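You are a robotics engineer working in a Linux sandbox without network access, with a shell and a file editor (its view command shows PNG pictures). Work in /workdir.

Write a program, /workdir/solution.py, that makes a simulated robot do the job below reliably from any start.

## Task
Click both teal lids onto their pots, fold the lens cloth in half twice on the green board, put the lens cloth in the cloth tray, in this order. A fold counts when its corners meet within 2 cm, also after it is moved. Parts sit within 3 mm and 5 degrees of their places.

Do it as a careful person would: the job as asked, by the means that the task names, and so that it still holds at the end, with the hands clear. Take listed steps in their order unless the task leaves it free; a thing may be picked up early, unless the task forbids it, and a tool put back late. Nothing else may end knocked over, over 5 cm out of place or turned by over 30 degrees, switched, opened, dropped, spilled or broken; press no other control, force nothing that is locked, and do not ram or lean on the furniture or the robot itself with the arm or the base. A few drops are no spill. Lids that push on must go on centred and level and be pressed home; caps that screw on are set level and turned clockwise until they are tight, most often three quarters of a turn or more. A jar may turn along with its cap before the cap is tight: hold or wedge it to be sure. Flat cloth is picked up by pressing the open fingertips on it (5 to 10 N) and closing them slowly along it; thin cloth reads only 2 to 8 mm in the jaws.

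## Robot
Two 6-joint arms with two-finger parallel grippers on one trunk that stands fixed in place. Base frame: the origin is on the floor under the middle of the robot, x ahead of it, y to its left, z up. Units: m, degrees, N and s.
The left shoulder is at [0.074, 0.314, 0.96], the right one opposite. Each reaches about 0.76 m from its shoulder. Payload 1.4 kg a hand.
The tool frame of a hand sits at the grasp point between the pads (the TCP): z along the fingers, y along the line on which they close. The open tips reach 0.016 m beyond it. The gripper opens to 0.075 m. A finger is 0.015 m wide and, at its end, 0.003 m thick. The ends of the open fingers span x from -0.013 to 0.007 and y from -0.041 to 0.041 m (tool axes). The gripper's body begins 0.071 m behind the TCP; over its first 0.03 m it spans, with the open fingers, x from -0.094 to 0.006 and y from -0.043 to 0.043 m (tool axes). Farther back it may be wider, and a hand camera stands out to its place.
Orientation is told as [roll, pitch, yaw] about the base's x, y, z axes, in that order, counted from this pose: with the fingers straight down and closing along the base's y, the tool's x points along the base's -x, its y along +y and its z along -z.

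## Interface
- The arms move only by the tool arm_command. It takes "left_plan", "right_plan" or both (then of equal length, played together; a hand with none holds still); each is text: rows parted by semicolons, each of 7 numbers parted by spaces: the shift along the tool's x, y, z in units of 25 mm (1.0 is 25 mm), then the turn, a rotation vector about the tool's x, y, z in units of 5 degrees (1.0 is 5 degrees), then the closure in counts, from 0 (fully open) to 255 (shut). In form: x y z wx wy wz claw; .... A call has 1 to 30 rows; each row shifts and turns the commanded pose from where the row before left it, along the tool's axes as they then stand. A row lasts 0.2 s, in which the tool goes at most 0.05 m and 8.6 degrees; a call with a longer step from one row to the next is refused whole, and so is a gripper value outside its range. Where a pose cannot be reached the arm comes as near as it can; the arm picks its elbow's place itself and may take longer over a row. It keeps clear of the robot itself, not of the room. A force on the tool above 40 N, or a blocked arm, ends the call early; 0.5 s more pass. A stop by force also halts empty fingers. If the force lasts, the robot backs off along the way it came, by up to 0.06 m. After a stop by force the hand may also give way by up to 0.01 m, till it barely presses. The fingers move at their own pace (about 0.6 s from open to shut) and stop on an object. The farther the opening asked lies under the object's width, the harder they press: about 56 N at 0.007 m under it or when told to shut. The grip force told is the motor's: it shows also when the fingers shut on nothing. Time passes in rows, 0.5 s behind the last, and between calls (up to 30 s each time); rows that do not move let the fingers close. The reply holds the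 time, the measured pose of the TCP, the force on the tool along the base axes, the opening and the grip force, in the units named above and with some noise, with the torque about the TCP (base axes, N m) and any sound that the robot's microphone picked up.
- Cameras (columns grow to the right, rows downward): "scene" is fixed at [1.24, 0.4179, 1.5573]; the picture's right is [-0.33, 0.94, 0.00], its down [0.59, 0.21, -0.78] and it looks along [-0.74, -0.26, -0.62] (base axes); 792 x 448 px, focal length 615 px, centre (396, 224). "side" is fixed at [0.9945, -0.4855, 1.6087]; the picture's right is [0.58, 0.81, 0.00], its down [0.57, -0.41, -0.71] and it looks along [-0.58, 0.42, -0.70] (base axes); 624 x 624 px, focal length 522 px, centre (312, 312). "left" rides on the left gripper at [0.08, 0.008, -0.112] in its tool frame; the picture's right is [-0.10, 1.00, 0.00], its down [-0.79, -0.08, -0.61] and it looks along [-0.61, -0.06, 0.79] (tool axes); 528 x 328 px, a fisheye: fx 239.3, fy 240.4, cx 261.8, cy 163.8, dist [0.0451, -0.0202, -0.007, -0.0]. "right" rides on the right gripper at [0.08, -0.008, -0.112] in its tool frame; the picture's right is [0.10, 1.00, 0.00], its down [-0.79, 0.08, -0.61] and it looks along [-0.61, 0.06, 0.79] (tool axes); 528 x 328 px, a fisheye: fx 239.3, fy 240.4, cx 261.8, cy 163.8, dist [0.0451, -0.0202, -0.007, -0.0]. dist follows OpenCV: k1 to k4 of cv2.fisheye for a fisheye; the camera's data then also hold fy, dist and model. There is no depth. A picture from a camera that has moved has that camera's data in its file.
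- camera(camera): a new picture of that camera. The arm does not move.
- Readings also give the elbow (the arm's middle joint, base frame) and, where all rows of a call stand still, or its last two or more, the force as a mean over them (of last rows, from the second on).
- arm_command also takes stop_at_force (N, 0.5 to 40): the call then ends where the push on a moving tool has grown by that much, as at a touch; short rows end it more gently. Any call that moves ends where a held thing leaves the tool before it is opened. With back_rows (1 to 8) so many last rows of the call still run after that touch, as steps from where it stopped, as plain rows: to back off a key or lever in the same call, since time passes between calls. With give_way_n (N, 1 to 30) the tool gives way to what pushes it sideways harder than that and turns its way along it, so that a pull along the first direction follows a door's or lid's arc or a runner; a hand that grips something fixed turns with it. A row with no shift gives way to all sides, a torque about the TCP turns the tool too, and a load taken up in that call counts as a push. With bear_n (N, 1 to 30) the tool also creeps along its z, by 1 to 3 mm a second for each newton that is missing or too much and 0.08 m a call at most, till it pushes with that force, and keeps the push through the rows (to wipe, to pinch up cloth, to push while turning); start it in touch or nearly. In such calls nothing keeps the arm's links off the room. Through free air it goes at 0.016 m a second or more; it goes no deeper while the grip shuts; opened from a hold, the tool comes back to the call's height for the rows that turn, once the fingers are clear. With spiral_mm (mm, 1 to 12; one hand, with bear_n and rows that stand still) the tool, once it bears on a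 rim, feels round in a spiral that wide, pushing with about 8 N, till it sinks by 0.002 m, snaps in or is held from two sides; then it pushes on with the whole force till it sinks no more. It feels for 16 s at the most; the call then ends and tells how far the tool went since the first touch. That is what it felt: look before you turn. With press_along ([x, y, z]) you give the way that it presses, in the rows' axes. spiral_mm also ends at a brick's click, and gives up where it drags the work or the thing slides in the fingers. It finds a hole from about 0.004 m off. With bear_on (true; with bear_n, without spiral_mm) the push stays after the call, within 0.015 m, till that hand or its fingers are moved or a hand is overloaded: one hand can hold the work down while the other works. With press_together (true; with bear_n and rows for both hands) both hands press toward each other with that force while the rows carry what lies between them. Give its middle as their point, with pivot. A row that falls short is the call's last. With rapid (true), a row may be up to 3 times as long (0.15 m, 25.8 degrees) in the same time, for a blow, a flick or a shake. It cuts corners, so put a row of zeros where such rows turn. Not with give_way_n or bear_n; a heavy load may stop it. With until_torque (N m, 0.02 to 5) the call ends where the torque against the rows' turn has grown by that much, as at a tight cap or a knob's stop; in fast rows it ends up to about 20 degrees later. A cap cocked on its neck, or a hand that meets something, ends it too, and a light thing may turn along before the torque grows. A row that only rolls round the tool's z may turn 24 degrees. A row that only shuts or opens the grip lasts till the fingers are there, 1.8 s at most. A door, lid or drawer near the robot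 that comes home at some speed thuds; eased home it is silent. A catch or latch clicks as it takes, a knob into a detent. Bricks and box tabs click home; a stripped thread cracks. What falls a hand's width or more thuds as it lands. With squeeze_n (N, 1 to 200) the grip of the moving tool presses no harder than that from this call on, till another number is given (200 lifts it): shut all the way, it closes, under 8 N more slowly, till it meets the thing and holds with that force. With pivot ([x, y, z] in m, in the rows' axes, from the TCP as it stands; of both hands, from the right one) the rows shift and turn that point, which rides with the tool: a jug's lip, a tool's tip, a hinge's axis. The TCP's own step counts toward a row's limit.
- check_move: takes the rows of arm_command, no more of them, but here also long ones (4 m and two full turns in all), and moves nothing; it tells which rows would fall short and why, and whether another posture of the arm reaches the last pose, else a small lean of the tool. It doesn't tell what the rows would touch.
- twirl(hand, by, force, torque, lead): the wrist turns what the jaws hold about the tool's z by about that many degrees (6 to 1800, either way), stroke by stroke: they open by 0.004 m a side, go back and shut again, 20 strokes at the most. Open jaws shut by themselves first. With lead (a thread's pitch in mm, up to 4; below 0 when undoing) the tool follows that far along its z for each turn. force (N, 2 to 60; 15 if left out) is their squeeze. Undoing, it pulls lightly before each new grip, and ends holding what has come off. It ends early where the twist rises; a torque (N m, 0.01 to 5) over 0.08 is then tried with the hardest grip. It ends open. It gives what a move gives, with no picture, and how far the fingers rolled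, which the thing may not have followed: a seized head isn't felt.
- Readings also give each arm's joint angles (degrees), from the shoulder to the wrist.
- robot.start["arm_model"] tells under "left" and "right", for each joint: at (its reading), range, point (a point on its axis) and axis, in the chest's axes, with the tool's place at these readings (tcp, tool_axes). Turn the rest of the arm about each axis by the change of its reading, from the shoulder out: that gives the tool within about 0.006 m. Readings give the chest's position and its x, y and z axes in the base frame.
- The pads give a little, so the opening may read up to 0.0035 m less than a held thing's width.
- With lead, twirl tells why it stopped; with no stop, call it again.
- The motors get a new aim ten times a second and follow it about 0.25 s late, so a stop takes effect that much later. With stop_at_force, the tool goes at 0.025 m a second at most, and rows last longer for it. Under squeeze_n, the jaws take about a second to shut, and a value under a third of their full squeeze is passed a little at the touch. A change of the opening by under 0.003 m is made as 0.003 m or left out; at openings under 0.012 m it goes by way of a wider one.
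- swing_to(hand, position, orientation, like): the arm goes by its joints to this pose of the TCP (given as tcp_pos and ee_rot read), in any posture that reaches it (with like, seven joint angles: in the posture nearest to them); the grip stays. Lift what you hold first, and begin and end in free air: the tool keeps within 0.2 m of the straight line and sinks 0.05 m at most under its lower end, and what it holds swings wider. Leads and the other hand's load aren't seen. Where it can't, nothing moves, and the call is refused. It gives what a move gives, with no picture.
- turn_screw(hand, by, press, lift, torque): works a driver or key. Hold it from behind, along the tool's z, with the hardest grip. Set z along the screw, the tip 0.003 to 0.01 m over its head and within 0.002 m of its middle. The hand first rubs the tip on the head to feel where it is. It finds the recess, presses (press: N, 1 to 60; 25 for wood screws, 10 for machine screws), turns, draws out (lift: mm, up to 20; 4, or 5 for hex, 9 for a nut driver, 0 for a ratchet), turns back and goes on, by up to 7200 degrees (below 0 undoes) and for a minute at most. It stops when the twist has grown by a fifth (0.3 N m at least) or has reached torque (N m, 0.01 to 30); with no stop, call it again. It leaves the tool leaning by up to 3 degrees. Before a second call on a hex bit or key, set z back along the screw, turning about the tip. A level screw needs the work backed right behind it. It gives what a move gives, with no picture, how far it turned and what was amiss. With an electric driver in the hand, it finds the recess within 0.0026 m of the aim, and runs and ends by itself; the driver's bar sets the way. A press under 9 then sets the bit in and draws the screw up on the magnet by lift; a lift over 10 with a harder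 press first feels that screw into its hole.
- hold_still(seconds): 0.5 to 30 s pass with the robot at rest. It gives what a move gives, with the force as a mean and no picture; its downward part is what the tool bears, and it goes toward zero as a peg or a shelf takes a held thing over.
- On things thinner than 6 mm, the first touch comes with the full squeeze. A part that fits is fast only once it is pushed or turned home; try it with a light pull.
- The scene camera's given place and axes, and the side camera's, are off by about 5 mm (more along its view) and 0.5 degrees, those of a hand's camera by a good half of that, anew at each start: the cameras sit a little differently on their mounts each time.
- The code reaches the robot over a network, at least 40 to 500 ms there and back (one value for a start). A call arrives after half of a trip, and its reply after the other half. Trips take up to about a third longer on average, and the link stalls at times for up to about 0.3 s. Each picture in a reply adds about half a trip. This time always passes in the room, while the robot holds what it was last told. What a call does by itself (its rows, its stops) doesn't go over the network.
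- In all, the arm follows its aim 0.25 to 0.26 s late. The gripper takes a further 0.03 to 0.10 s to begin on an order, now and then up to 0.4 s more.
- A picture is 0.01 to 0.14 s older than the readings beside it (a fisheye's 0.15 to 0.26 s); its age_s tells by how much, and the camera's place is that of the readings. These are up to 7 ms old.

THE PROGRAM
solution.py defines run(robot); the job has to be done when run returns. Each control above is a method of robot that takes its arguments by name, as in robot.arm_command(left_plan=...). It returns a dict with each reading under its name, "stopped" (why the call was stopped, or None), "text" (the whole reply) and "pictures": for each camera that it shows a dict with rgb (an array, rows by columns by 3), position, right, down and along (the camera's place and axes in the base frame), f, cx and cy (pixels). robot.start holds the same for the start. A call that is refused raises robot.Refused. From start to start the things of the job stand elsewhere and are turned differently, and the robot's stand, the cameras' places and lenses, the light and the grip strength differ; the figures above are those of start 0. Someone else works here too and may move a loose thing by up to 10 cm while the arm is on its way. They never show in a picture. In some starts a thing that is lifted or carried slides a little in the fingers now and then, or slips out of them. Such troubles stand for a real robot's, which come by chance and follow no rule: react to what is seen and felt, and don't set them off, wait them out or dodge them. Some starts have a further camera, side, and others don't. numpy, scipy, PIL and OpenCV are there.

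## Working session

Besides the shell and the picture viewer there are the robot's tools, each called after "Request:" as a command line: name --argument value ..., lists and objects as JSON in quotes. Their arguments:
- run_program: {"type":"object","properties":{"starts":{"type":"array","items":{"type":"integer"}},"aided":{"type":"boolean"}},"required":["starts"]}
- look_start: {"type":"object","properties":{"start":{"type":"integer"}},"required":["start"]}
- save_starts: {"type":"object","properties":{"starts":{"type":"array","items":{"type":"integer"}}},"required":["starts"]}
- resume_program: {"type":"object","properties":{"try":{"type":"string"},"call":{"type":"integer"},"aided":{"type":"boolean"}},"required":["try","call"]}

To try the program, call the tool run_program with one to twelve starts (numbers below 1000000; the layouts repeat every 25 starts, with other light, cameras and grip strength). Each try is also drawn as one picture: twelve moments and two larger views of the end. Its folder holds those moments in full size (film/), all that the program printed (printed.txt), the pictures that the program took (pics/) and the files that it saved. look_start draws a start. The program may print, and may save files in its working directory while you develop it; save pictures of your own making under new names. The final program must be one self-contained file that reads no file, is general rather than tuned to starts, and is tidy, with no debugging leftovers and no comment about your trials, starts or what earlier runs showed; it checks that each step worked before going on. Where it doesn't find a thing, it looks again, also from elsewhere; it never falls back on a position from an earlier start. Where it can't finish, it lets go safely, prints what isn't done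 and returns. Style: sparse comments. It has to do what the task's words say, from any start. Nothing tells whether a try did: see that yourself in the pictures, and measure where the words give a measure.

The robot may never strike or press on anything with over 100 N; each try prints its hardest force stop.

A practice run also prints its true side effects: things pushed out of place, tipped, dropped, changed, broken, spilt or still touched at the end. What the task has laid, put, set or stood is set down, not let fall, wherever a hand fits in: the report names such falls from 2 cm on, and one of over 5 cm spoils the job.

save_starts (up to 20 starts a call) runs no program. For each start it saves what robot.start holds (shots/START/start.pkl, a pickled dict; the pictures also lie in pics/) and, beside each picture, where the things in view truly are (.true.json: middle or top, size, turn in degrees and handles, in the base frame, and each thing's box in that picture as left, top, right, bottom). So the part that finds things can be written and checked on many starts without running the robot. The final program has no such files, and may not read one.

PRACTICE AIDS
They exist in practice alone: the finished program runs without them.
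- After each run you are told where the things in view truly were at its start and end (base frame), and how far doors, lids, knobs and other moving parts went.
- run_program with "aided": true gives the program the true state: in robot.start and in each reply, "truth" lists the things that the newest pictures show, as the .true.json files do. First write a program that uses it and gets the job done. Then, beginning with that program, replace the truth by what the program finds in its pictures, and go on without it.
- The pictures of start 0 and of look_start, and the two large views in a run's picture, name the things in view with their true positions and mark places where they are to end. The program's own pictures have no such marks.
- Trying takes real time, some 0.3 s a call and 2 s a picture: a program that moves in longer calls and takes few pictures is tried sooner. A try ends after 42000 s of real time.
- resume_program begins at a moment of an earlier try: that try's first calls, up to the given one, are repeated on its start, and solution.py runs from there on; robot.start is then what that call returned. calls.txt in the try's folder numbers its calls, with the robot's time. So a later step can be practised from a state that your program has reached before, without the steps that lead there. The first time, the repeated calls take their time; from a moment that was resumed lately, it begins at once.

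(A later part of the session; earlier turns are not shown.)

```bash
cd /workdir/dev; ls; wc -l src/*.py; cat x; cat src/e_p.py
```

```text
b
build.sh
c1.png
c2.png
cal
cal.pkl
cal1.py
cal2.py
col1.py
crop.py
crops.py
dl.py
lg.py
loc
s1.png
s2.png
sheet.py
show.py
src
st.py
sub.py
t1.py
t10.py
t11.py
t12.py
t13.py
t14.py
t15.py
t16.py
t17.py
t2.py
t20.py
t21.py
t22.py
t23.py
t24.py
t25.py
t26.py
t27.py
t28.py
t29.py
t3.py
t30.py
t31.py
t32.py
t33.py
t34.py
t4.py
t40.py
t5.py
t50.py
t51.py
t6.py
t7.py
t8.py
t9.py
top.py
truths.py
v.py
x
z.py
zz.py
   328 src/a_geo.py
   266 src/b_robot.py
    81 src/base0.py
   363 src/c_lids.py
   346 src/c_old3.py
    28 src/cam0.py
    95 src/d_old2.py
   121 src/d_old4.py
   126 src/d_see.py
    77 src/dbg.py
    60 src/dbg_old2.py
    10 src/e_a.py
     7 src/e_b.py
    10 src/e_c.py
    17 src/e_cal.py
     9 src/e_cal2.py
    15 src/e_d.py
     5 src/e_d2.py
     5 src/e_l.py
    19 src/e_l2.py
     3 src/e_p.py
   104 src/e_p0.py
   171 src/e_q.py
   220 src/e_q_old.py
     7 src/e_s.py
     8 src/e_t.py
   446 src/f_cloth.py
   181 src/f_old.py
   230 src/f_old2.py
   401 src/f_old3.py
   451 src/f_old4.py
   441 src/f_old5.py
   250 src/g_s.py
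    17 src/g_t1.py
    21 src/g_var.py
    47 src/x_util.py
  4986 total
#!/bin/bash
cd /workdir/dev; printf 'def run(robot):\n    global LIMIT\n    arms,board=begin(robot); cl=Cloth(arms,board); %s\n' "$1" > src/e_p.py; ./b $2 e_p.py
def run(robot):
    global LIMIT
    arms,board=begin(robot); cl=Cloth(arms,board); sweep(cl,"right",along=.03,roll=13,w=.075,force=6,gap=.002,n=6); lifted(cl,"right")
```

```bash
cd /workdir/dev; cat src/a_geo.py src/b_robot.py
```

```text
"""Click both lids onto their pots, spread and fold the lens cloth twice, and lay it in its tray."""
import re
from itertools import combinations

import cv2
import numpy as np
from scipy import ndimage
from scipy.optimize import least_squares
from scipy.spatial.transform import Rotation

HANDS = ("left", "right")
OTHER = {"left": "right", "right": "left"}

# Sizes of the bench and of the things on it, in metres.
TABLE_Z = 0.750
BOARD_Z = 0.762
BOARD_HALF = np.array([0.17, 0.18])

# The arm's geometry; the fingertips are given in the tool frame.
BASE = {"left": np.array([0.06, 0.3, 0.96]), "right": np.array([0.06, -0.3, 0.96])}
SHOULDER, UPPER_ARM, FOREARM, WRIST, ELBOW_ZERO = 0.02, 0.264, 0.2522, 0.074, 13.77
TOOL = np.array([0.044, 0.0, 0.1667])
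TIP = np.array([-0.003, 0.0, 0.016])
FULL_WIDTH = 0.075
STIFFNESS = np.array([80, 80, 80, 10, 10, 10])  # N m a radian

UP = np.array([0.0, 0.0, 1.0])
DOWN = np.diag([-1.0, 1.0, -1.0])


class Trouble(Exception):
    """A step could not be done."""


# ---------------------------------------------------------------- geometry

def vec(*values):
    return np.array(values, float)


def norm(v):
    return np.linalg.norm(v, axis=-1)


def unit(v):
    v = np.asarray(v, float)
    return v / (norm(v)[..., None] + 1e-12)


def at(xy, z):
    return vec(xy[0], xy[1], z)


def across(v):
    return vec(-v[1], v[0])


def bearing(v):
    return np.degrees(np.arctan2(v[1], v[0]))


def toward(degrees):
    return vec(np.cos(np.radians(degrees)), np.sin(np.radians(degrees)))


def wrap(degrees, period=360):
    return (degrees + period / 2) % period - period / 2


def rot_exp(v):
    return Rotation.from_rotvec(v).as_matrix()


def rot_log(R):
    return Rotation.from_matrix(R).as_rotvec()


def rot_x(degrees):
    c, s = toward(degrees)
    return np.array([[1, 0, 0], [0, c, -s], [0, s, c]])


def rot_y(degrees):
    c, s = toward(degrees)
    return np.array([[c, 0, s], [0, 1, 0], [-s, 0, c]])


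def rot_z(degrees):
    c, s = toward(degrees)
    return np.array([[c, -s, 0], [s, c, 0], [0, 0, 1]])


def nearest_rotation(M):
    u, _, v = np.linalg.svd(np.asarray(M, float))
    return u @ v


def aim(yaw, tilt=0.0):
    """Tool axes with level jaws, the fingers leaning by tilt from straight down toward yaw."""
    return rot_z(yaw) @ rot_y(-tilt) @ DOWN


def heading(hand, p):
    return bearing(np.asarray(p)[:2] - BASE[hand][:2])


def forward(hand, q):
    """TCP pose for the joints (heading, shoulder, elbow, pitch, side, roll), and the links' ends."""
    joints = [vec(SHOULDER, 0, 0)]
    for length, angle in ((UPPER_ARM, q[1]), (FOREARM, q[1] + q[2] - ELBOW_ZERO), (WRIST, q[1] + q[2] + q[3])):
        c, s = toward(angle)
        joints.append(joints[-1] + length * vec(s, 0, c))
    turn = rot_z(q[0])
    joints = BASE[hand] + np.array(joints) @ turn.T
    R = turn @ rot_y(q[1] + q[2] + q[3] - 180) @ rot_x(q[4]) @ rot_z(-q[5]) @ DOWN
    return joints[-1] + R @ TOOL, R, joints


def inverse(hand, p, R):
    """Joints for a TCP pose, and how much farther the arm could stretch."""
    w = p - R @ TOOL - BASE[hand]
    turn = np.arctan2(w[1], w[0])
    out, side = vec(np.cos(turn), np.sin(turn), 0), vec(-np.sin(turn), np.cos(turn), 0)
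    pitch = np.arctan2(R[:, 2] @ out, R[2, 2]) % (2 * np.pi)
    lean = np.arcsin(np.clip(R[:, 2] @ side, -1, 1))
    r, u = w @ out - SHOULDER - WRIST * np.sin(pitch), w[2] - WRIST * np.cos(pitch)
    span = np.hypot(r, u)
    bend = np.arccos(np.clip((span ** 2 - UPPER_ARM ** 2 - FOREARM ** 2) / (2 * UPPER_ARM * FOREARM), -1, 1))
    shoulder = np.arctan2(r, u) - np.arctan2(FOREARM * np.sin(bend), UPPER_ARM + FOREARM * np.cos(bend))
    axis = UP * np.sin(pitch) - out * np.cos(pitch)
    roll = np.arctan2(R[:, 1] @ axis, -R[:, 0] @ axis)
    q = np.degrees([turn, shoulder, bend, pitch - shoulder - bend, lean, roll])
    return q + vec(0, 0, ELBOW_ZERO, -ELBOW_ZERO, 0, 0), UPPER_ARM + FOREARM - span


def leeway(hand, p, R):
    """Least distance from a limit of the arm, in degrees or millimetres; below 0 is out of reach."""
    q, slack = inverse(hand, p, R)
    return min(slack * 1000 - 15, 112 - q[1], 168 - q[2], 84 - abs(q[3]), 82 - abs(q[4]), 110 - abs(q[5]))


def with_tip_at(p, R):
    return p - R @ TIP, R


def pushing(hand, p, R, force):
    """The pose to ask of the soft joints so that fingertips resting in this pose push with that force."""
    if not np.any(force):
        return p, R
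    q = inverse(hand, p, R)[0]
    tips = np.array([P + Q @ TIP for P, Q, _ in (forward(hand, q + d) for d in 0.01 * np.eye(7, 6))])
    levers = (tips[:6] - tips[6]) / np.radians(0.01)
    return forward(hand, q + np.degrees(levers @ force / STIFFNESS))[:2]


def between(a, b, t):
    return a[0] + (b[0] - a[0]) * t, a[1] @ rot_exp(rot_log(a[1].T @ b[1]) * t)


def rows_needed(a, b, step, turn):
    angle = np.degrees(norm(rot_log(a[1].T @ b[1])))
    return max(1, int(np.ceil(max(norm(b[0] - a[0]) / step, angle / turn))))


class ArmModel:
    """Maps what the motors read to where the hand and its camera truly are."""

    # Joint offsets (degrees), sag (degrees a metre of lever), camera shift (mm), camera turn (degrees).
    USUAL = vec(0, 0, 0, 0, 0, 0, 1.8, 1.5, 2.2, 0, 0, 0, 0, 0, 0)
    SPREAD = vec(1.5, 1.5, 2, 3, 3, 4, 1, 1, 1, 2.5, 2.5, 2.5, 0.25, 0.25, 0.25)

    def __init__(self, hand, start):
        self.hand = hand
        self.errors = self.USUAL.copy()
        model, picture = start["arm_model"][hand], View(start["pictures"][hand])
        p, R = np.add(model["tcp"], start["chest position"]), nearest_rotation(np.transpose(model["tool_axes"]))
        self.mount = R.T @ (picture.p - p), R.T @ picture.R

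    def joint_errors(self, q):
        p, R, joints = forward(self.hand, q)
        out = toward(q[0])
        shoulder, elbow, wrist, load = (x[:2] @ out for x in (*joints[:3], p - 0.1 * R[:, 2]))
        levers = vec((elbow + load) / 2 - shoulder, load - elbow, load - wrist)
        return self.errors[:6] + np.r_[0, self.errors[6:9] * levers, 0, 0]

    def true(self, p, R):
        q = inverse(self.hand, p, R)[0]
        return forward(self.hand, q + self.joint_errors(q))[:2]

    def read(self, p, R):
        q = inverse(self.hand, p, R)[0]
        return forward(self.hand, q - self.joint_errors(q))[:2]

    def camera_mount(self):
        return self.mount[0] + self.errors[9:12] / 1000, rot_exp(np.radians(self.errors[12:])) @ self.mount[1]

    def true_tool(self, camera_p, camera_R):
        R = camera_R @ self.mount[1].T
        return self.true(camera_p - R @ self.mount[0], R)

    def true_camera(self, camera_p, camera_R):
        p, R = self.true_tool(camera_p, camera_R)
        shift, turn = self.camera_mount()
        return p + R @ shift, R @ turn


# ---------------------------------------------------------------- pictures

class View:
    """A picture with its camera."""

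    def __init__(self, picture):
        self.rgb = np.ascontiguousarray(picture["rgb"])
        self.height, self.width = self.rgb.shape[:2]
        self.p = np.array(picture["position"], float)
        self.R = nearest_rotation(np.transpose([picture["right"], picture["down"], picture["along"]]))
        self.told = self.p, self.R
        self.focal = vec(picture["f"], picture.get("fy", picture["f"]))
        self.centre = vec(picture["cx"], picture["cy"]) - 0.5
        self.fisheye = picture.get("model") == "fisheye"
        self.dist = np.array(picture.get("dist", np.zeros(4)), float)
        self.tool = None

    def bend(self, angle):
        q, k = angle * angle, self.dist
        return angle * (1 + q * (k[0] + q * (k[1] + q * (k[2] + q * k[3]))))

    def pixel(self, points):
        X = (np.asarray(points, float) - self.p) @ self.R
        if not self.fisheye:
            return X[..., :2] / np.maximum(X[..., 2:], 1e-3) * self.focal + self.centre
        r = norm(X[..., :2]) + 1e-12
        scale = self.bend(np.minimum(np.arctan2(r, X[..., 2]), 1.45)) / r
        return X[..., :2] * scale[..., None] * self.focal + self.centre

    def own_rays(self, pixels):
        m = (np.asarray(pixels, float) - self.centre) / self.focal
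        if not self.fisheye:
            return unit(np.concatenate([m, np.ones_like(m[..., :1])], -1))
        r = np.minimum(norm(m), 1.35) + 1e-12
        angle = r
        for _ in range(8):
            angle = angle + r - self.bend(angle)
        return np.concatenate([unit(m) * np.sin(angle)[..., None], np.cos(angle)[..., None]], -1)

    def rays(self, pixels):
        return self.own_rays(pixels) @ self.R.T

    def on_level(self, pixels, z):
        d = self.rays(pixels)
        return self.p + d * ((z - self.p[2]) / np.minimum(d[..., 2], -1e-3))[..., None]

    def inside(self, pixels, border=2):
        ok = np.all((pixels >= border) & (pixels <= vec(self.width, self.height) - 1 - border), -1)
        return ok & (norm((pixels - self.centre) / self.focal) < 1.08) if self.fisheye else ok

    def sample(self, image, pixels):
        pixels = np.asarray(pixels)
        return ndimage.map_coordinates(image, [pixels[..., 1], pixels[..., 0]], order=1, mode="nearest")

    def smooth(self, sigma=0.7):
        return cv2.GaussianBlur(self.rgb.astype(np.float32), (0, 0), sigma)


def hues(image):
    """Log ratios of green to red and of blue to green."""
    logs = np.log(np.asarray(image, np.float32) + 6)
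    return logs[..., 1] - logs[..., 0], logs[..., 2] - logs[..., 1]


class Plan:
    """A level grid on which pictures are redrawn as seen from straight above."""

    def __init__(self, low, high, cell):
        self.low, self.cell = np.asarray(low, float), cell
        self.shape = tuple(np.ceil((np.asarray(high) - self.low) / cell).astype(int)[::-1])
        self.xy = self.place(np.indices(self.shape)[::-1].transpose(1, 2, 0))

    def place(self, cells):
        return self.low + np.asarray(cells) * self.cell

    def index(self, xy):
        return (np.asarray(xy) - self.low) / self.cell

    def draw(self, view, image, z):
        pixels = view.pixel(np.dstack([self.xy, np.zeros(self.shape) + z])).astype(np.float32)
        return cv2.remap(image, pixels, None, cv2.INTER_LINEAR), view.inside(pixels)


def blobs(mask, least):
    """Connected parts of a mask with at least so many cells, the largest first."""
    count, labels, stats, _ = cv2.connectedComponentsWithStats(mask.astype(np.uint8))
    order = sorted(range(1, count), key=lambda k: -stats[k, 4])
    return [labels == k for k in order if stats[k, 4] >= least]


def outline(mask):
    return max(cv2.findContours(mask.astype(np.uint8), cv2.RETR_EXTERNAL, cv2.CHAIN_APPROX_NONE)[0], key=len)[:, 0]


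def disc(radius):
    return cv2.getStructuringElement(cv2.MORPH_ELLIPSE, (2 * radius + 1, 2 * radius + 1))


def opened(mask, radius):
    return cv2.morphologyEx(mask.astype(np.uint8), cv2.MORPH_OPEN, disc(radius)) > 0


def closed(mask, radius):
    return cv2.morphologyEx(mask.astype(np.uint8), cv2.MORPH_CLOSE, disc(radius)) > 0


def edge_points(view, mask, level, reach=4):
    """Sub-pixel outline of a mask where level falls, with the colours inside and outside of it."""
    points = outline(mask).astype(float)
    along = unit(np.roll(points, -4, 0) - np.roll(points, 4, 0))
    outward = np.c_[-along[:, 1], along[:, 0]]
    steps = np.arange(-reach, reach + 0.01, 0.25)
    profile = view.sample(level, points[:, None] + steps[:, None] * outward[:, None])
    middle = (profile[:, :4].mean(1) + profile[:, -4:].mean(1)) / 2
    i, n = np.maximum((profile < middle[:, None]).argmax(1), 1), np.arange(len(points))
    part = np.clip((profile[n, i - 1] - middle) / (profile[n, i - 1] - profile[n, i] + 1e-9), 0, 1)
    points = points + outward * (steps[i - 1] + 0.25 * part)[:, None]
    image = view.smooth()
    inner, outer = (np.stack([view.sample(image[..., k], points + s * reach * outward) for k in range(3)], -1)
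                    for s in (-1, 1))
    keep = view.inside(points, reach)
    return points[keep], inner[keep], outer[keep]


# ---------------------------------------------------------------- the robot

class Arms:
    """Moves the hands through true poses and takes pictures with corrected cameras."""

    def __init__(self, robot):
        self.robot = robot
        self.reply = robot.start
        self.models = {hand: ArmModel(hand, robot.start) for hand in HANDS}
        self.fixed = [name for name in robot.start["pictures"] if name not in HANDS]
        self.fixed_poses = {}
        self.asked = {hand: self.reading(hand) for hand in HANDS}
        self.opening = {hand: FULL_WIDTH if self.width(hand) > 0.07 else 0.0 for hand in HANDS}
        self.push = {hand: np.zeros(3) for hand in HANDS}
        self.heard = ""

    def reading(self, hand):
        turn = Rotation.from_euler("xyz", self.reply[hand + "_ee_rot"], degrees=True).as_matrix()
        return np.array(self.reply[hand + "_tcp_pos"], float), turn @ DOWN

    def pose(self, hand):
        return self.models[hand].true(*self.reading(hand))

    def aimed(self, hand):
        return self.models[hand].true(*self.asked[hand])

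    def tip(self, hand):
        p, R = self.pose(hand)
        return p + R @ TIP

    def width(self, hand):
        return self.reply[hand + "_width"]

    def force(self, hand):
        return np.array(self.reply.get(hand + "_mean force", self.reply[hand + "_force"]), float)

    def correct(self, name, view):
        if name in HANDS:
            view.tool = self.models[name].true_tool(*view.told)
            view.p, view.R = self.models[name].true_camera(*view.told)
        elif name in self.fixed_poses:
            view.p, view.R = self.fixed_poses[name]
        return view

    def look(self, name):
        if name in HANDS:
            # A picture is older than the readings beside it, so the soft arm has to come to rest first.
            self.reply = self.robot.hold_still(seconds=0.7)
        return self.correct(name, View(self.robot.camera(camera=name)["pictures"][name]))

    def send(self, rows, **options):
        plans = {hand + "_plan": ";".join(
            " ".join(f"{v:.4f}" for v in np.r_[shift / 0.025, np.degrees(turn) / 5])
            + f" {round(255 * (1 - opening / FULL_WIDTH))}" for shift, turn, opening in steps)
            for hand, steps in rows.items()}
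        self.reply = self.robot.arm_command(**plans, **options)
        self.heard += str(self.reply.get("heard", ""))
        short = [f"out of reach in {why}" for key, why in self.reply.items() if "out of reach" in key]
        stopped = self.reply["stopped"] or (short[0] if short else None)
        for hand, steps in rows.items():
            self.opening[hand] = steps[-1][2]
            if stopped:
                self.asked[hand], self.push[hand] = self.reading(hand), np.zeros(3)
        return stopped

    def follow(self, paths, skips=4, **options):
        """Play lists of (position, axes, opening), one row each; returns why it stopped, if it did."""
        now, steps = {hand: self.asked[hand] for hand in paths}, []
        for row in zip(*paths.values()):
            ends = {hand: self.models[hand].read(*goal[:2]) for hand, goal in zip(paths, row)}
            count = max(rows_needed(now[hand], ends[hand], 0.049, 8.4) for hand in paths)
            steps += [{hand: (*between(now[hand], ends[hand], i / count), goal[2]) for hand, goal in zip(paths, row)}
                      for i in range(1, count + 1)]
            now = ends
        now = dict(self.asked)
        for first in range(0, len(steps), 30):
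            rows = {hand: [] for hand in paths}
            for step in steps[first:first + 30]:
                for hand, (P, Q, opening) in step.items():
                    p, R = now[hand]
                    rows[hand].append((R.T @ (P - p), rot_log(R.T @ Q), opening))
                    now[hand] = P, Q
            stopped = self.send(rows, **options)
            if stopped: self.robot.say('STOP', stopped[:90], [self.width(h) for h in paths])  # DEBUG
            if not stopped:
                continue
            # The way goes on past a pose out of reach, and after a loose fold has dropped out of the jaws.
            short = stopped.startswith("out of reach")
            if short or "left the tool" in stopped and all(self.width(hand) > 0.0005 for hand in paths):
                row = int(re.search(r"\d+", stopped)[0])
                rest = steps[first + (row + 2 if short else max(row - 1, 1)):] or steps[-1:] * (row + first < len(steps))
                if rest and skips:
                    return self.follow({hand: [(*self.models[hand].true(*step[hand][:2]), step[hand][2]) for step in rest]
                                        for hand in paths}, skips - 1, **options)
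                if all(norm(steps[-1][hand][0] - self.reading(hand)[0]) < 0.015 for hand in paths):
                    return None
            return stopped
        for hand in paths:
            # The commanded pose is not told, so its estimate is drawn toward the readings.
            off = norm(now[hand][0] - self.reading(hand)[0]) + 1e-6
            self.asked[hand] = between(now[hand], self.reading(hand), max(0.25, 1 - 0.003 / off))
        return None

    def move(self, goals, step=0.04, turn=7.5, rest=0, **options):
        """Straight legs through goals, which hold for each hand a list of (position, axes[, opening])."""
        paths = {hand: [] for hand in goals}
        now = {hand: (*self.aimed(hand), self.opening[hand]) for hand in goals}
        for leg in zip(*goals.values()):
            count = max(rows_needed(now[hand], goal, step, turn) for hand, goal in zip(goals, leg))
            for hand, goal in zip(goals, leg):
                opening = goal[2] if len(goal) > 2 else now[hand][2]
                paths[hand] += [(*between(now[hand], goal, i / count), opening) for i in range(1, count + 1)]
                now[hand] = (goal[0], goal[1], opening)
        return self.follow({hand: path + path[-1:] * rest for hand, path in paths.items()}, **options)

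    def go(self, hand, *goals, **options):
        return self.move({hand: goals}, **options)

    def settle(self, goals, within=0.001, tries=3):
        """Make up for what the soft joints leave the hands short of their poses."""
        for _ in range(tries):
            rows = {}
            for hand, goal in goals.items():
                (p, R), (P, Q) = self.reading(hand), self.models[hand].read(*goal[:2])
                shift, turn = R.T @ (P - p), rot_log(R.T @ Q)
                if within < norm(shift) < 0.03:
                    rows[hand] = [(0.85 * shift, 0.6 * turn.clip(-0.05, 0.05), self.opening[hand])]
            if not rows or self.send(rows):
                break
        for hand in goals:
            self.asked[hand] = self.reading(hand)

    def grip(self, openings, rows=1, **options):
        """Change the openings evenly over so many rows, with the arms still."""
        still = np.zeros(3)
        return self.send({hand: [(still, still, w) for w in np.linspace(self.opening[hand], width, rows + 1)[1:]]
                          for hand, width in openings.items()}, **options)

    def press(self, forces, pace=1.5, rest=1):
        """Change the force with which fingertips push on what they touch, by pace newtons a row."""
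        forces = {hand: np.zeros(3) + force for hand, force in forces.items()}
        count = min(28, 1 + int(max(norm(force - self.push[hand]) for hand, force in forces.items()) / pace))
        rows = {}
        for hand, force in forces.items():
            ramp = list(np.linspace(self.push[hand], force, count + 1)) + [force] * rest
            poses = [pushing(hand, *self.asked[hand], f) for f in ramp]
            rows[hand] = [(R.T @ (P - p), rot_log(R.T @ Q), self.opening[hand])
                          for (p, R), (P, Q) in zip(poses, poses[1:])]
            self.push[hand] = force
        return self.send(rows)

    def relax(self, *hands):
        self.press({hand: 0 for hand in hands}, pace=4, rest=0)
        self.asked.update({hand: self.reading(hand) for hand in hands})

    def swing(self, goals, rest=0):
        """Go to poses along straight lines in the joints, which keeps within their ranges."""
        joints = {hand: (inverse(hand, *self.aimed(hand))[0], inverse(hand, *goal[:2])[0])
                  for hand, goal in goals.items()}

        def sweep(count):
            return {hand: [forward(hand, a + (b - a) * t)[:2] for t in np.linspace(0, 1, count + 1)]
                    for hand, (a, b) in joints.items()}

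        paths = sweep(max(rows_needed(a, b, 0.045 / 8, 7.8 / 8)
                          for path in sweep(8).values() for a, b in zip(path, path[1:])))
        openings = {hand: goal[2] if len(goal) > 2 else self.opening[hand] for hand, goal in goals.items()}
        return self.follow({hand: [(*pose, openings[hand]) for pose in path[1:] + path[-1:] * rest]
                            for hand, path in paths.items()})

    def park(self, *hands):
        """Draw hands back beside the trunk, out of the cameras' way."""
        self.swing({hand: forward(hand, vec(25 if hand == "left" else -25, -22, 118, 58, 0, 0))[:2] for hand in hands})


# ---------------------------------------------------------------- the board and calibration

BENCH = Plan((0.2, -0.8), (0.9, 0.85), 0.003)


class Board:
    half = BOARD_HALF

    def __init__(self, centre, yaw):
        self.centre, self.yaw = np.asarray(centre, float), yaw

    def local(self, xy):
        return (np.asarray(xy)[..., :2] - self.centre) @ rot_z(self.yaw)[:2, :2]

    def place(self, local):
        return self.centre + np.asarray(local) @ rot_z(self.yaw)[:2, :2].T

    def beyond(self, xy):
        return (np.abs(self.local(xy)) - self.half).max(-1)

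    def height(self, xy):
        return np.where(self.beyond(xy) < 0, BOARD_Z, TABLE_Z)

    def misfit(self, p, rays):
        """Angles by which rays from p miss the board's edge."""
        steep = np.maximum(-rays[:, 2], 0.05)
        reach = (p[2] - BOARD_Z) / steep
        return self.beyond(p + rays * reach[:, None]) / reach * np.sqrt(steep)


def rough_board(view):
    image, seen = BENCH.draw(view, view.smooth(), BOARD_Z)
    for part in blobs(opened((hues(image)[0] > 0.09) & seen, 4), 0.06 / BENCH.cell ** 2):
        centre, size, angle = cv2.minAreaRect(outline(part))
        if np.all(np.abs(np.array(size) * BENCH.cell - 0.35) < 0.06):
            return Board(BENCH.place(centre), wrap(angle, 90))
    return None


def board_edge(view, board):
    """Rays, in the camera's axes, to where the board's green top meets the wood."""
    image = view.smooth()
    grid = np.indices(image.shape[:2])[::-1].transpose(1, 2, 0)
    near = board.beyond(view.on_level(grid, BOARD_Z)) < 0.08
    parts = blobs(opened((hues(image)[0] > 0.08) & near, 1), 500)
    if not parts:
        return np.zeros((0, 3))
    points, inner, outer = edge_points(view, parts[0], image[..., 1] - image[..., 0])
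    return view.own_rays(points[(hues(inner)[0] > 0.1) & (hues(outer)[0] < -0.09)][::3])


def calibrate(arms, board):
    """Fit the arms' and cameras' errors, and the board's place, to pictures of the board's edge."""
    postures = ((8, 25, 80, 62, -16, -55), (4, 12, 105, 35, -12, -65), (0, 40, 62, 62, 0, 0),
                (-4, 22, 96, 35, 5, 68), (-12, 8, 95, 54, 21, 50), (0, 16, 88, 62, -4, 0))
    shots = []
    for hand in ("right", "left"):
        mirror = vec(1, 1, 1, 1, 1, 1) if hand == "right" else vec(-1, 1, 1, 1, -1, -1)
        for posture in postures:
            q = mirror * posture + vec(heading(hand, board.centre), 0, 0, 0, 0, 0)
            arms.swing({hand: forward(hand, q)[:2]}, rest=2)
            shots.append((hand, arms.look(hand)))
        arms.park(hand)
    fixed = [(name, arms.look(name)) for name in arms.fixed]
    edges = [board_edge(view, board) for _, view in shots + fixed]

    def unpack(x):
        for k, hand in enumerate(HANDS):
            arms.models[hand].errors = ArmModel.USUAL + ArmModel.SPREAD * x[3 + 15 * k:18 + 15 * k]
        for k, (name, view) in enumerate(fixed):
            shift, turn = x[33 + 6 * k:39 + 6 * k].reshape(2, 3)
            arms.fixed_poses[name] = (view.told[0] + view.told[1] @ (shift * vec(0.005, 0.005, 0.01)),
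                                      rot_exp(np.radians(0.5 * turn)) @ view.told[1])
        return Board(board.centre + 0.02 * x[:2], board.yaw + 3 * x[2])

    def misfits(x):
        fitted = unpack(x)
        views = [arms.correct(name, view) for name, view in shots + fixed]
        return [fitted.misfit(view.p, rays @ view.R.T) * view.focal[0] for view, rays in zip(views, edges)]

    def cost(x, scale):
        pixels = np.concatenate(misfits(x))
        return np.r_[0.35 * np.sign(pixels) * scale * np.sqrt(np.log1p((pixels / scale) ** 2)), x]

    x = np.zeros(33 + 6 * len(fixed))
    for scale in (12, 3, 1.2):
        x = least_squares(cost, x, args=(scale,), max_nfev=12, ftol=1e-3).x
    good = [len(m) > 30 and np.mean(np.abs(m) < 3) > 0.6 for m in misfits(x)]
    return unpack(x), all(sum(g for g, (name, _) in zip(good, shots) if name == hand) >= 5 for hand in HANDS)
```

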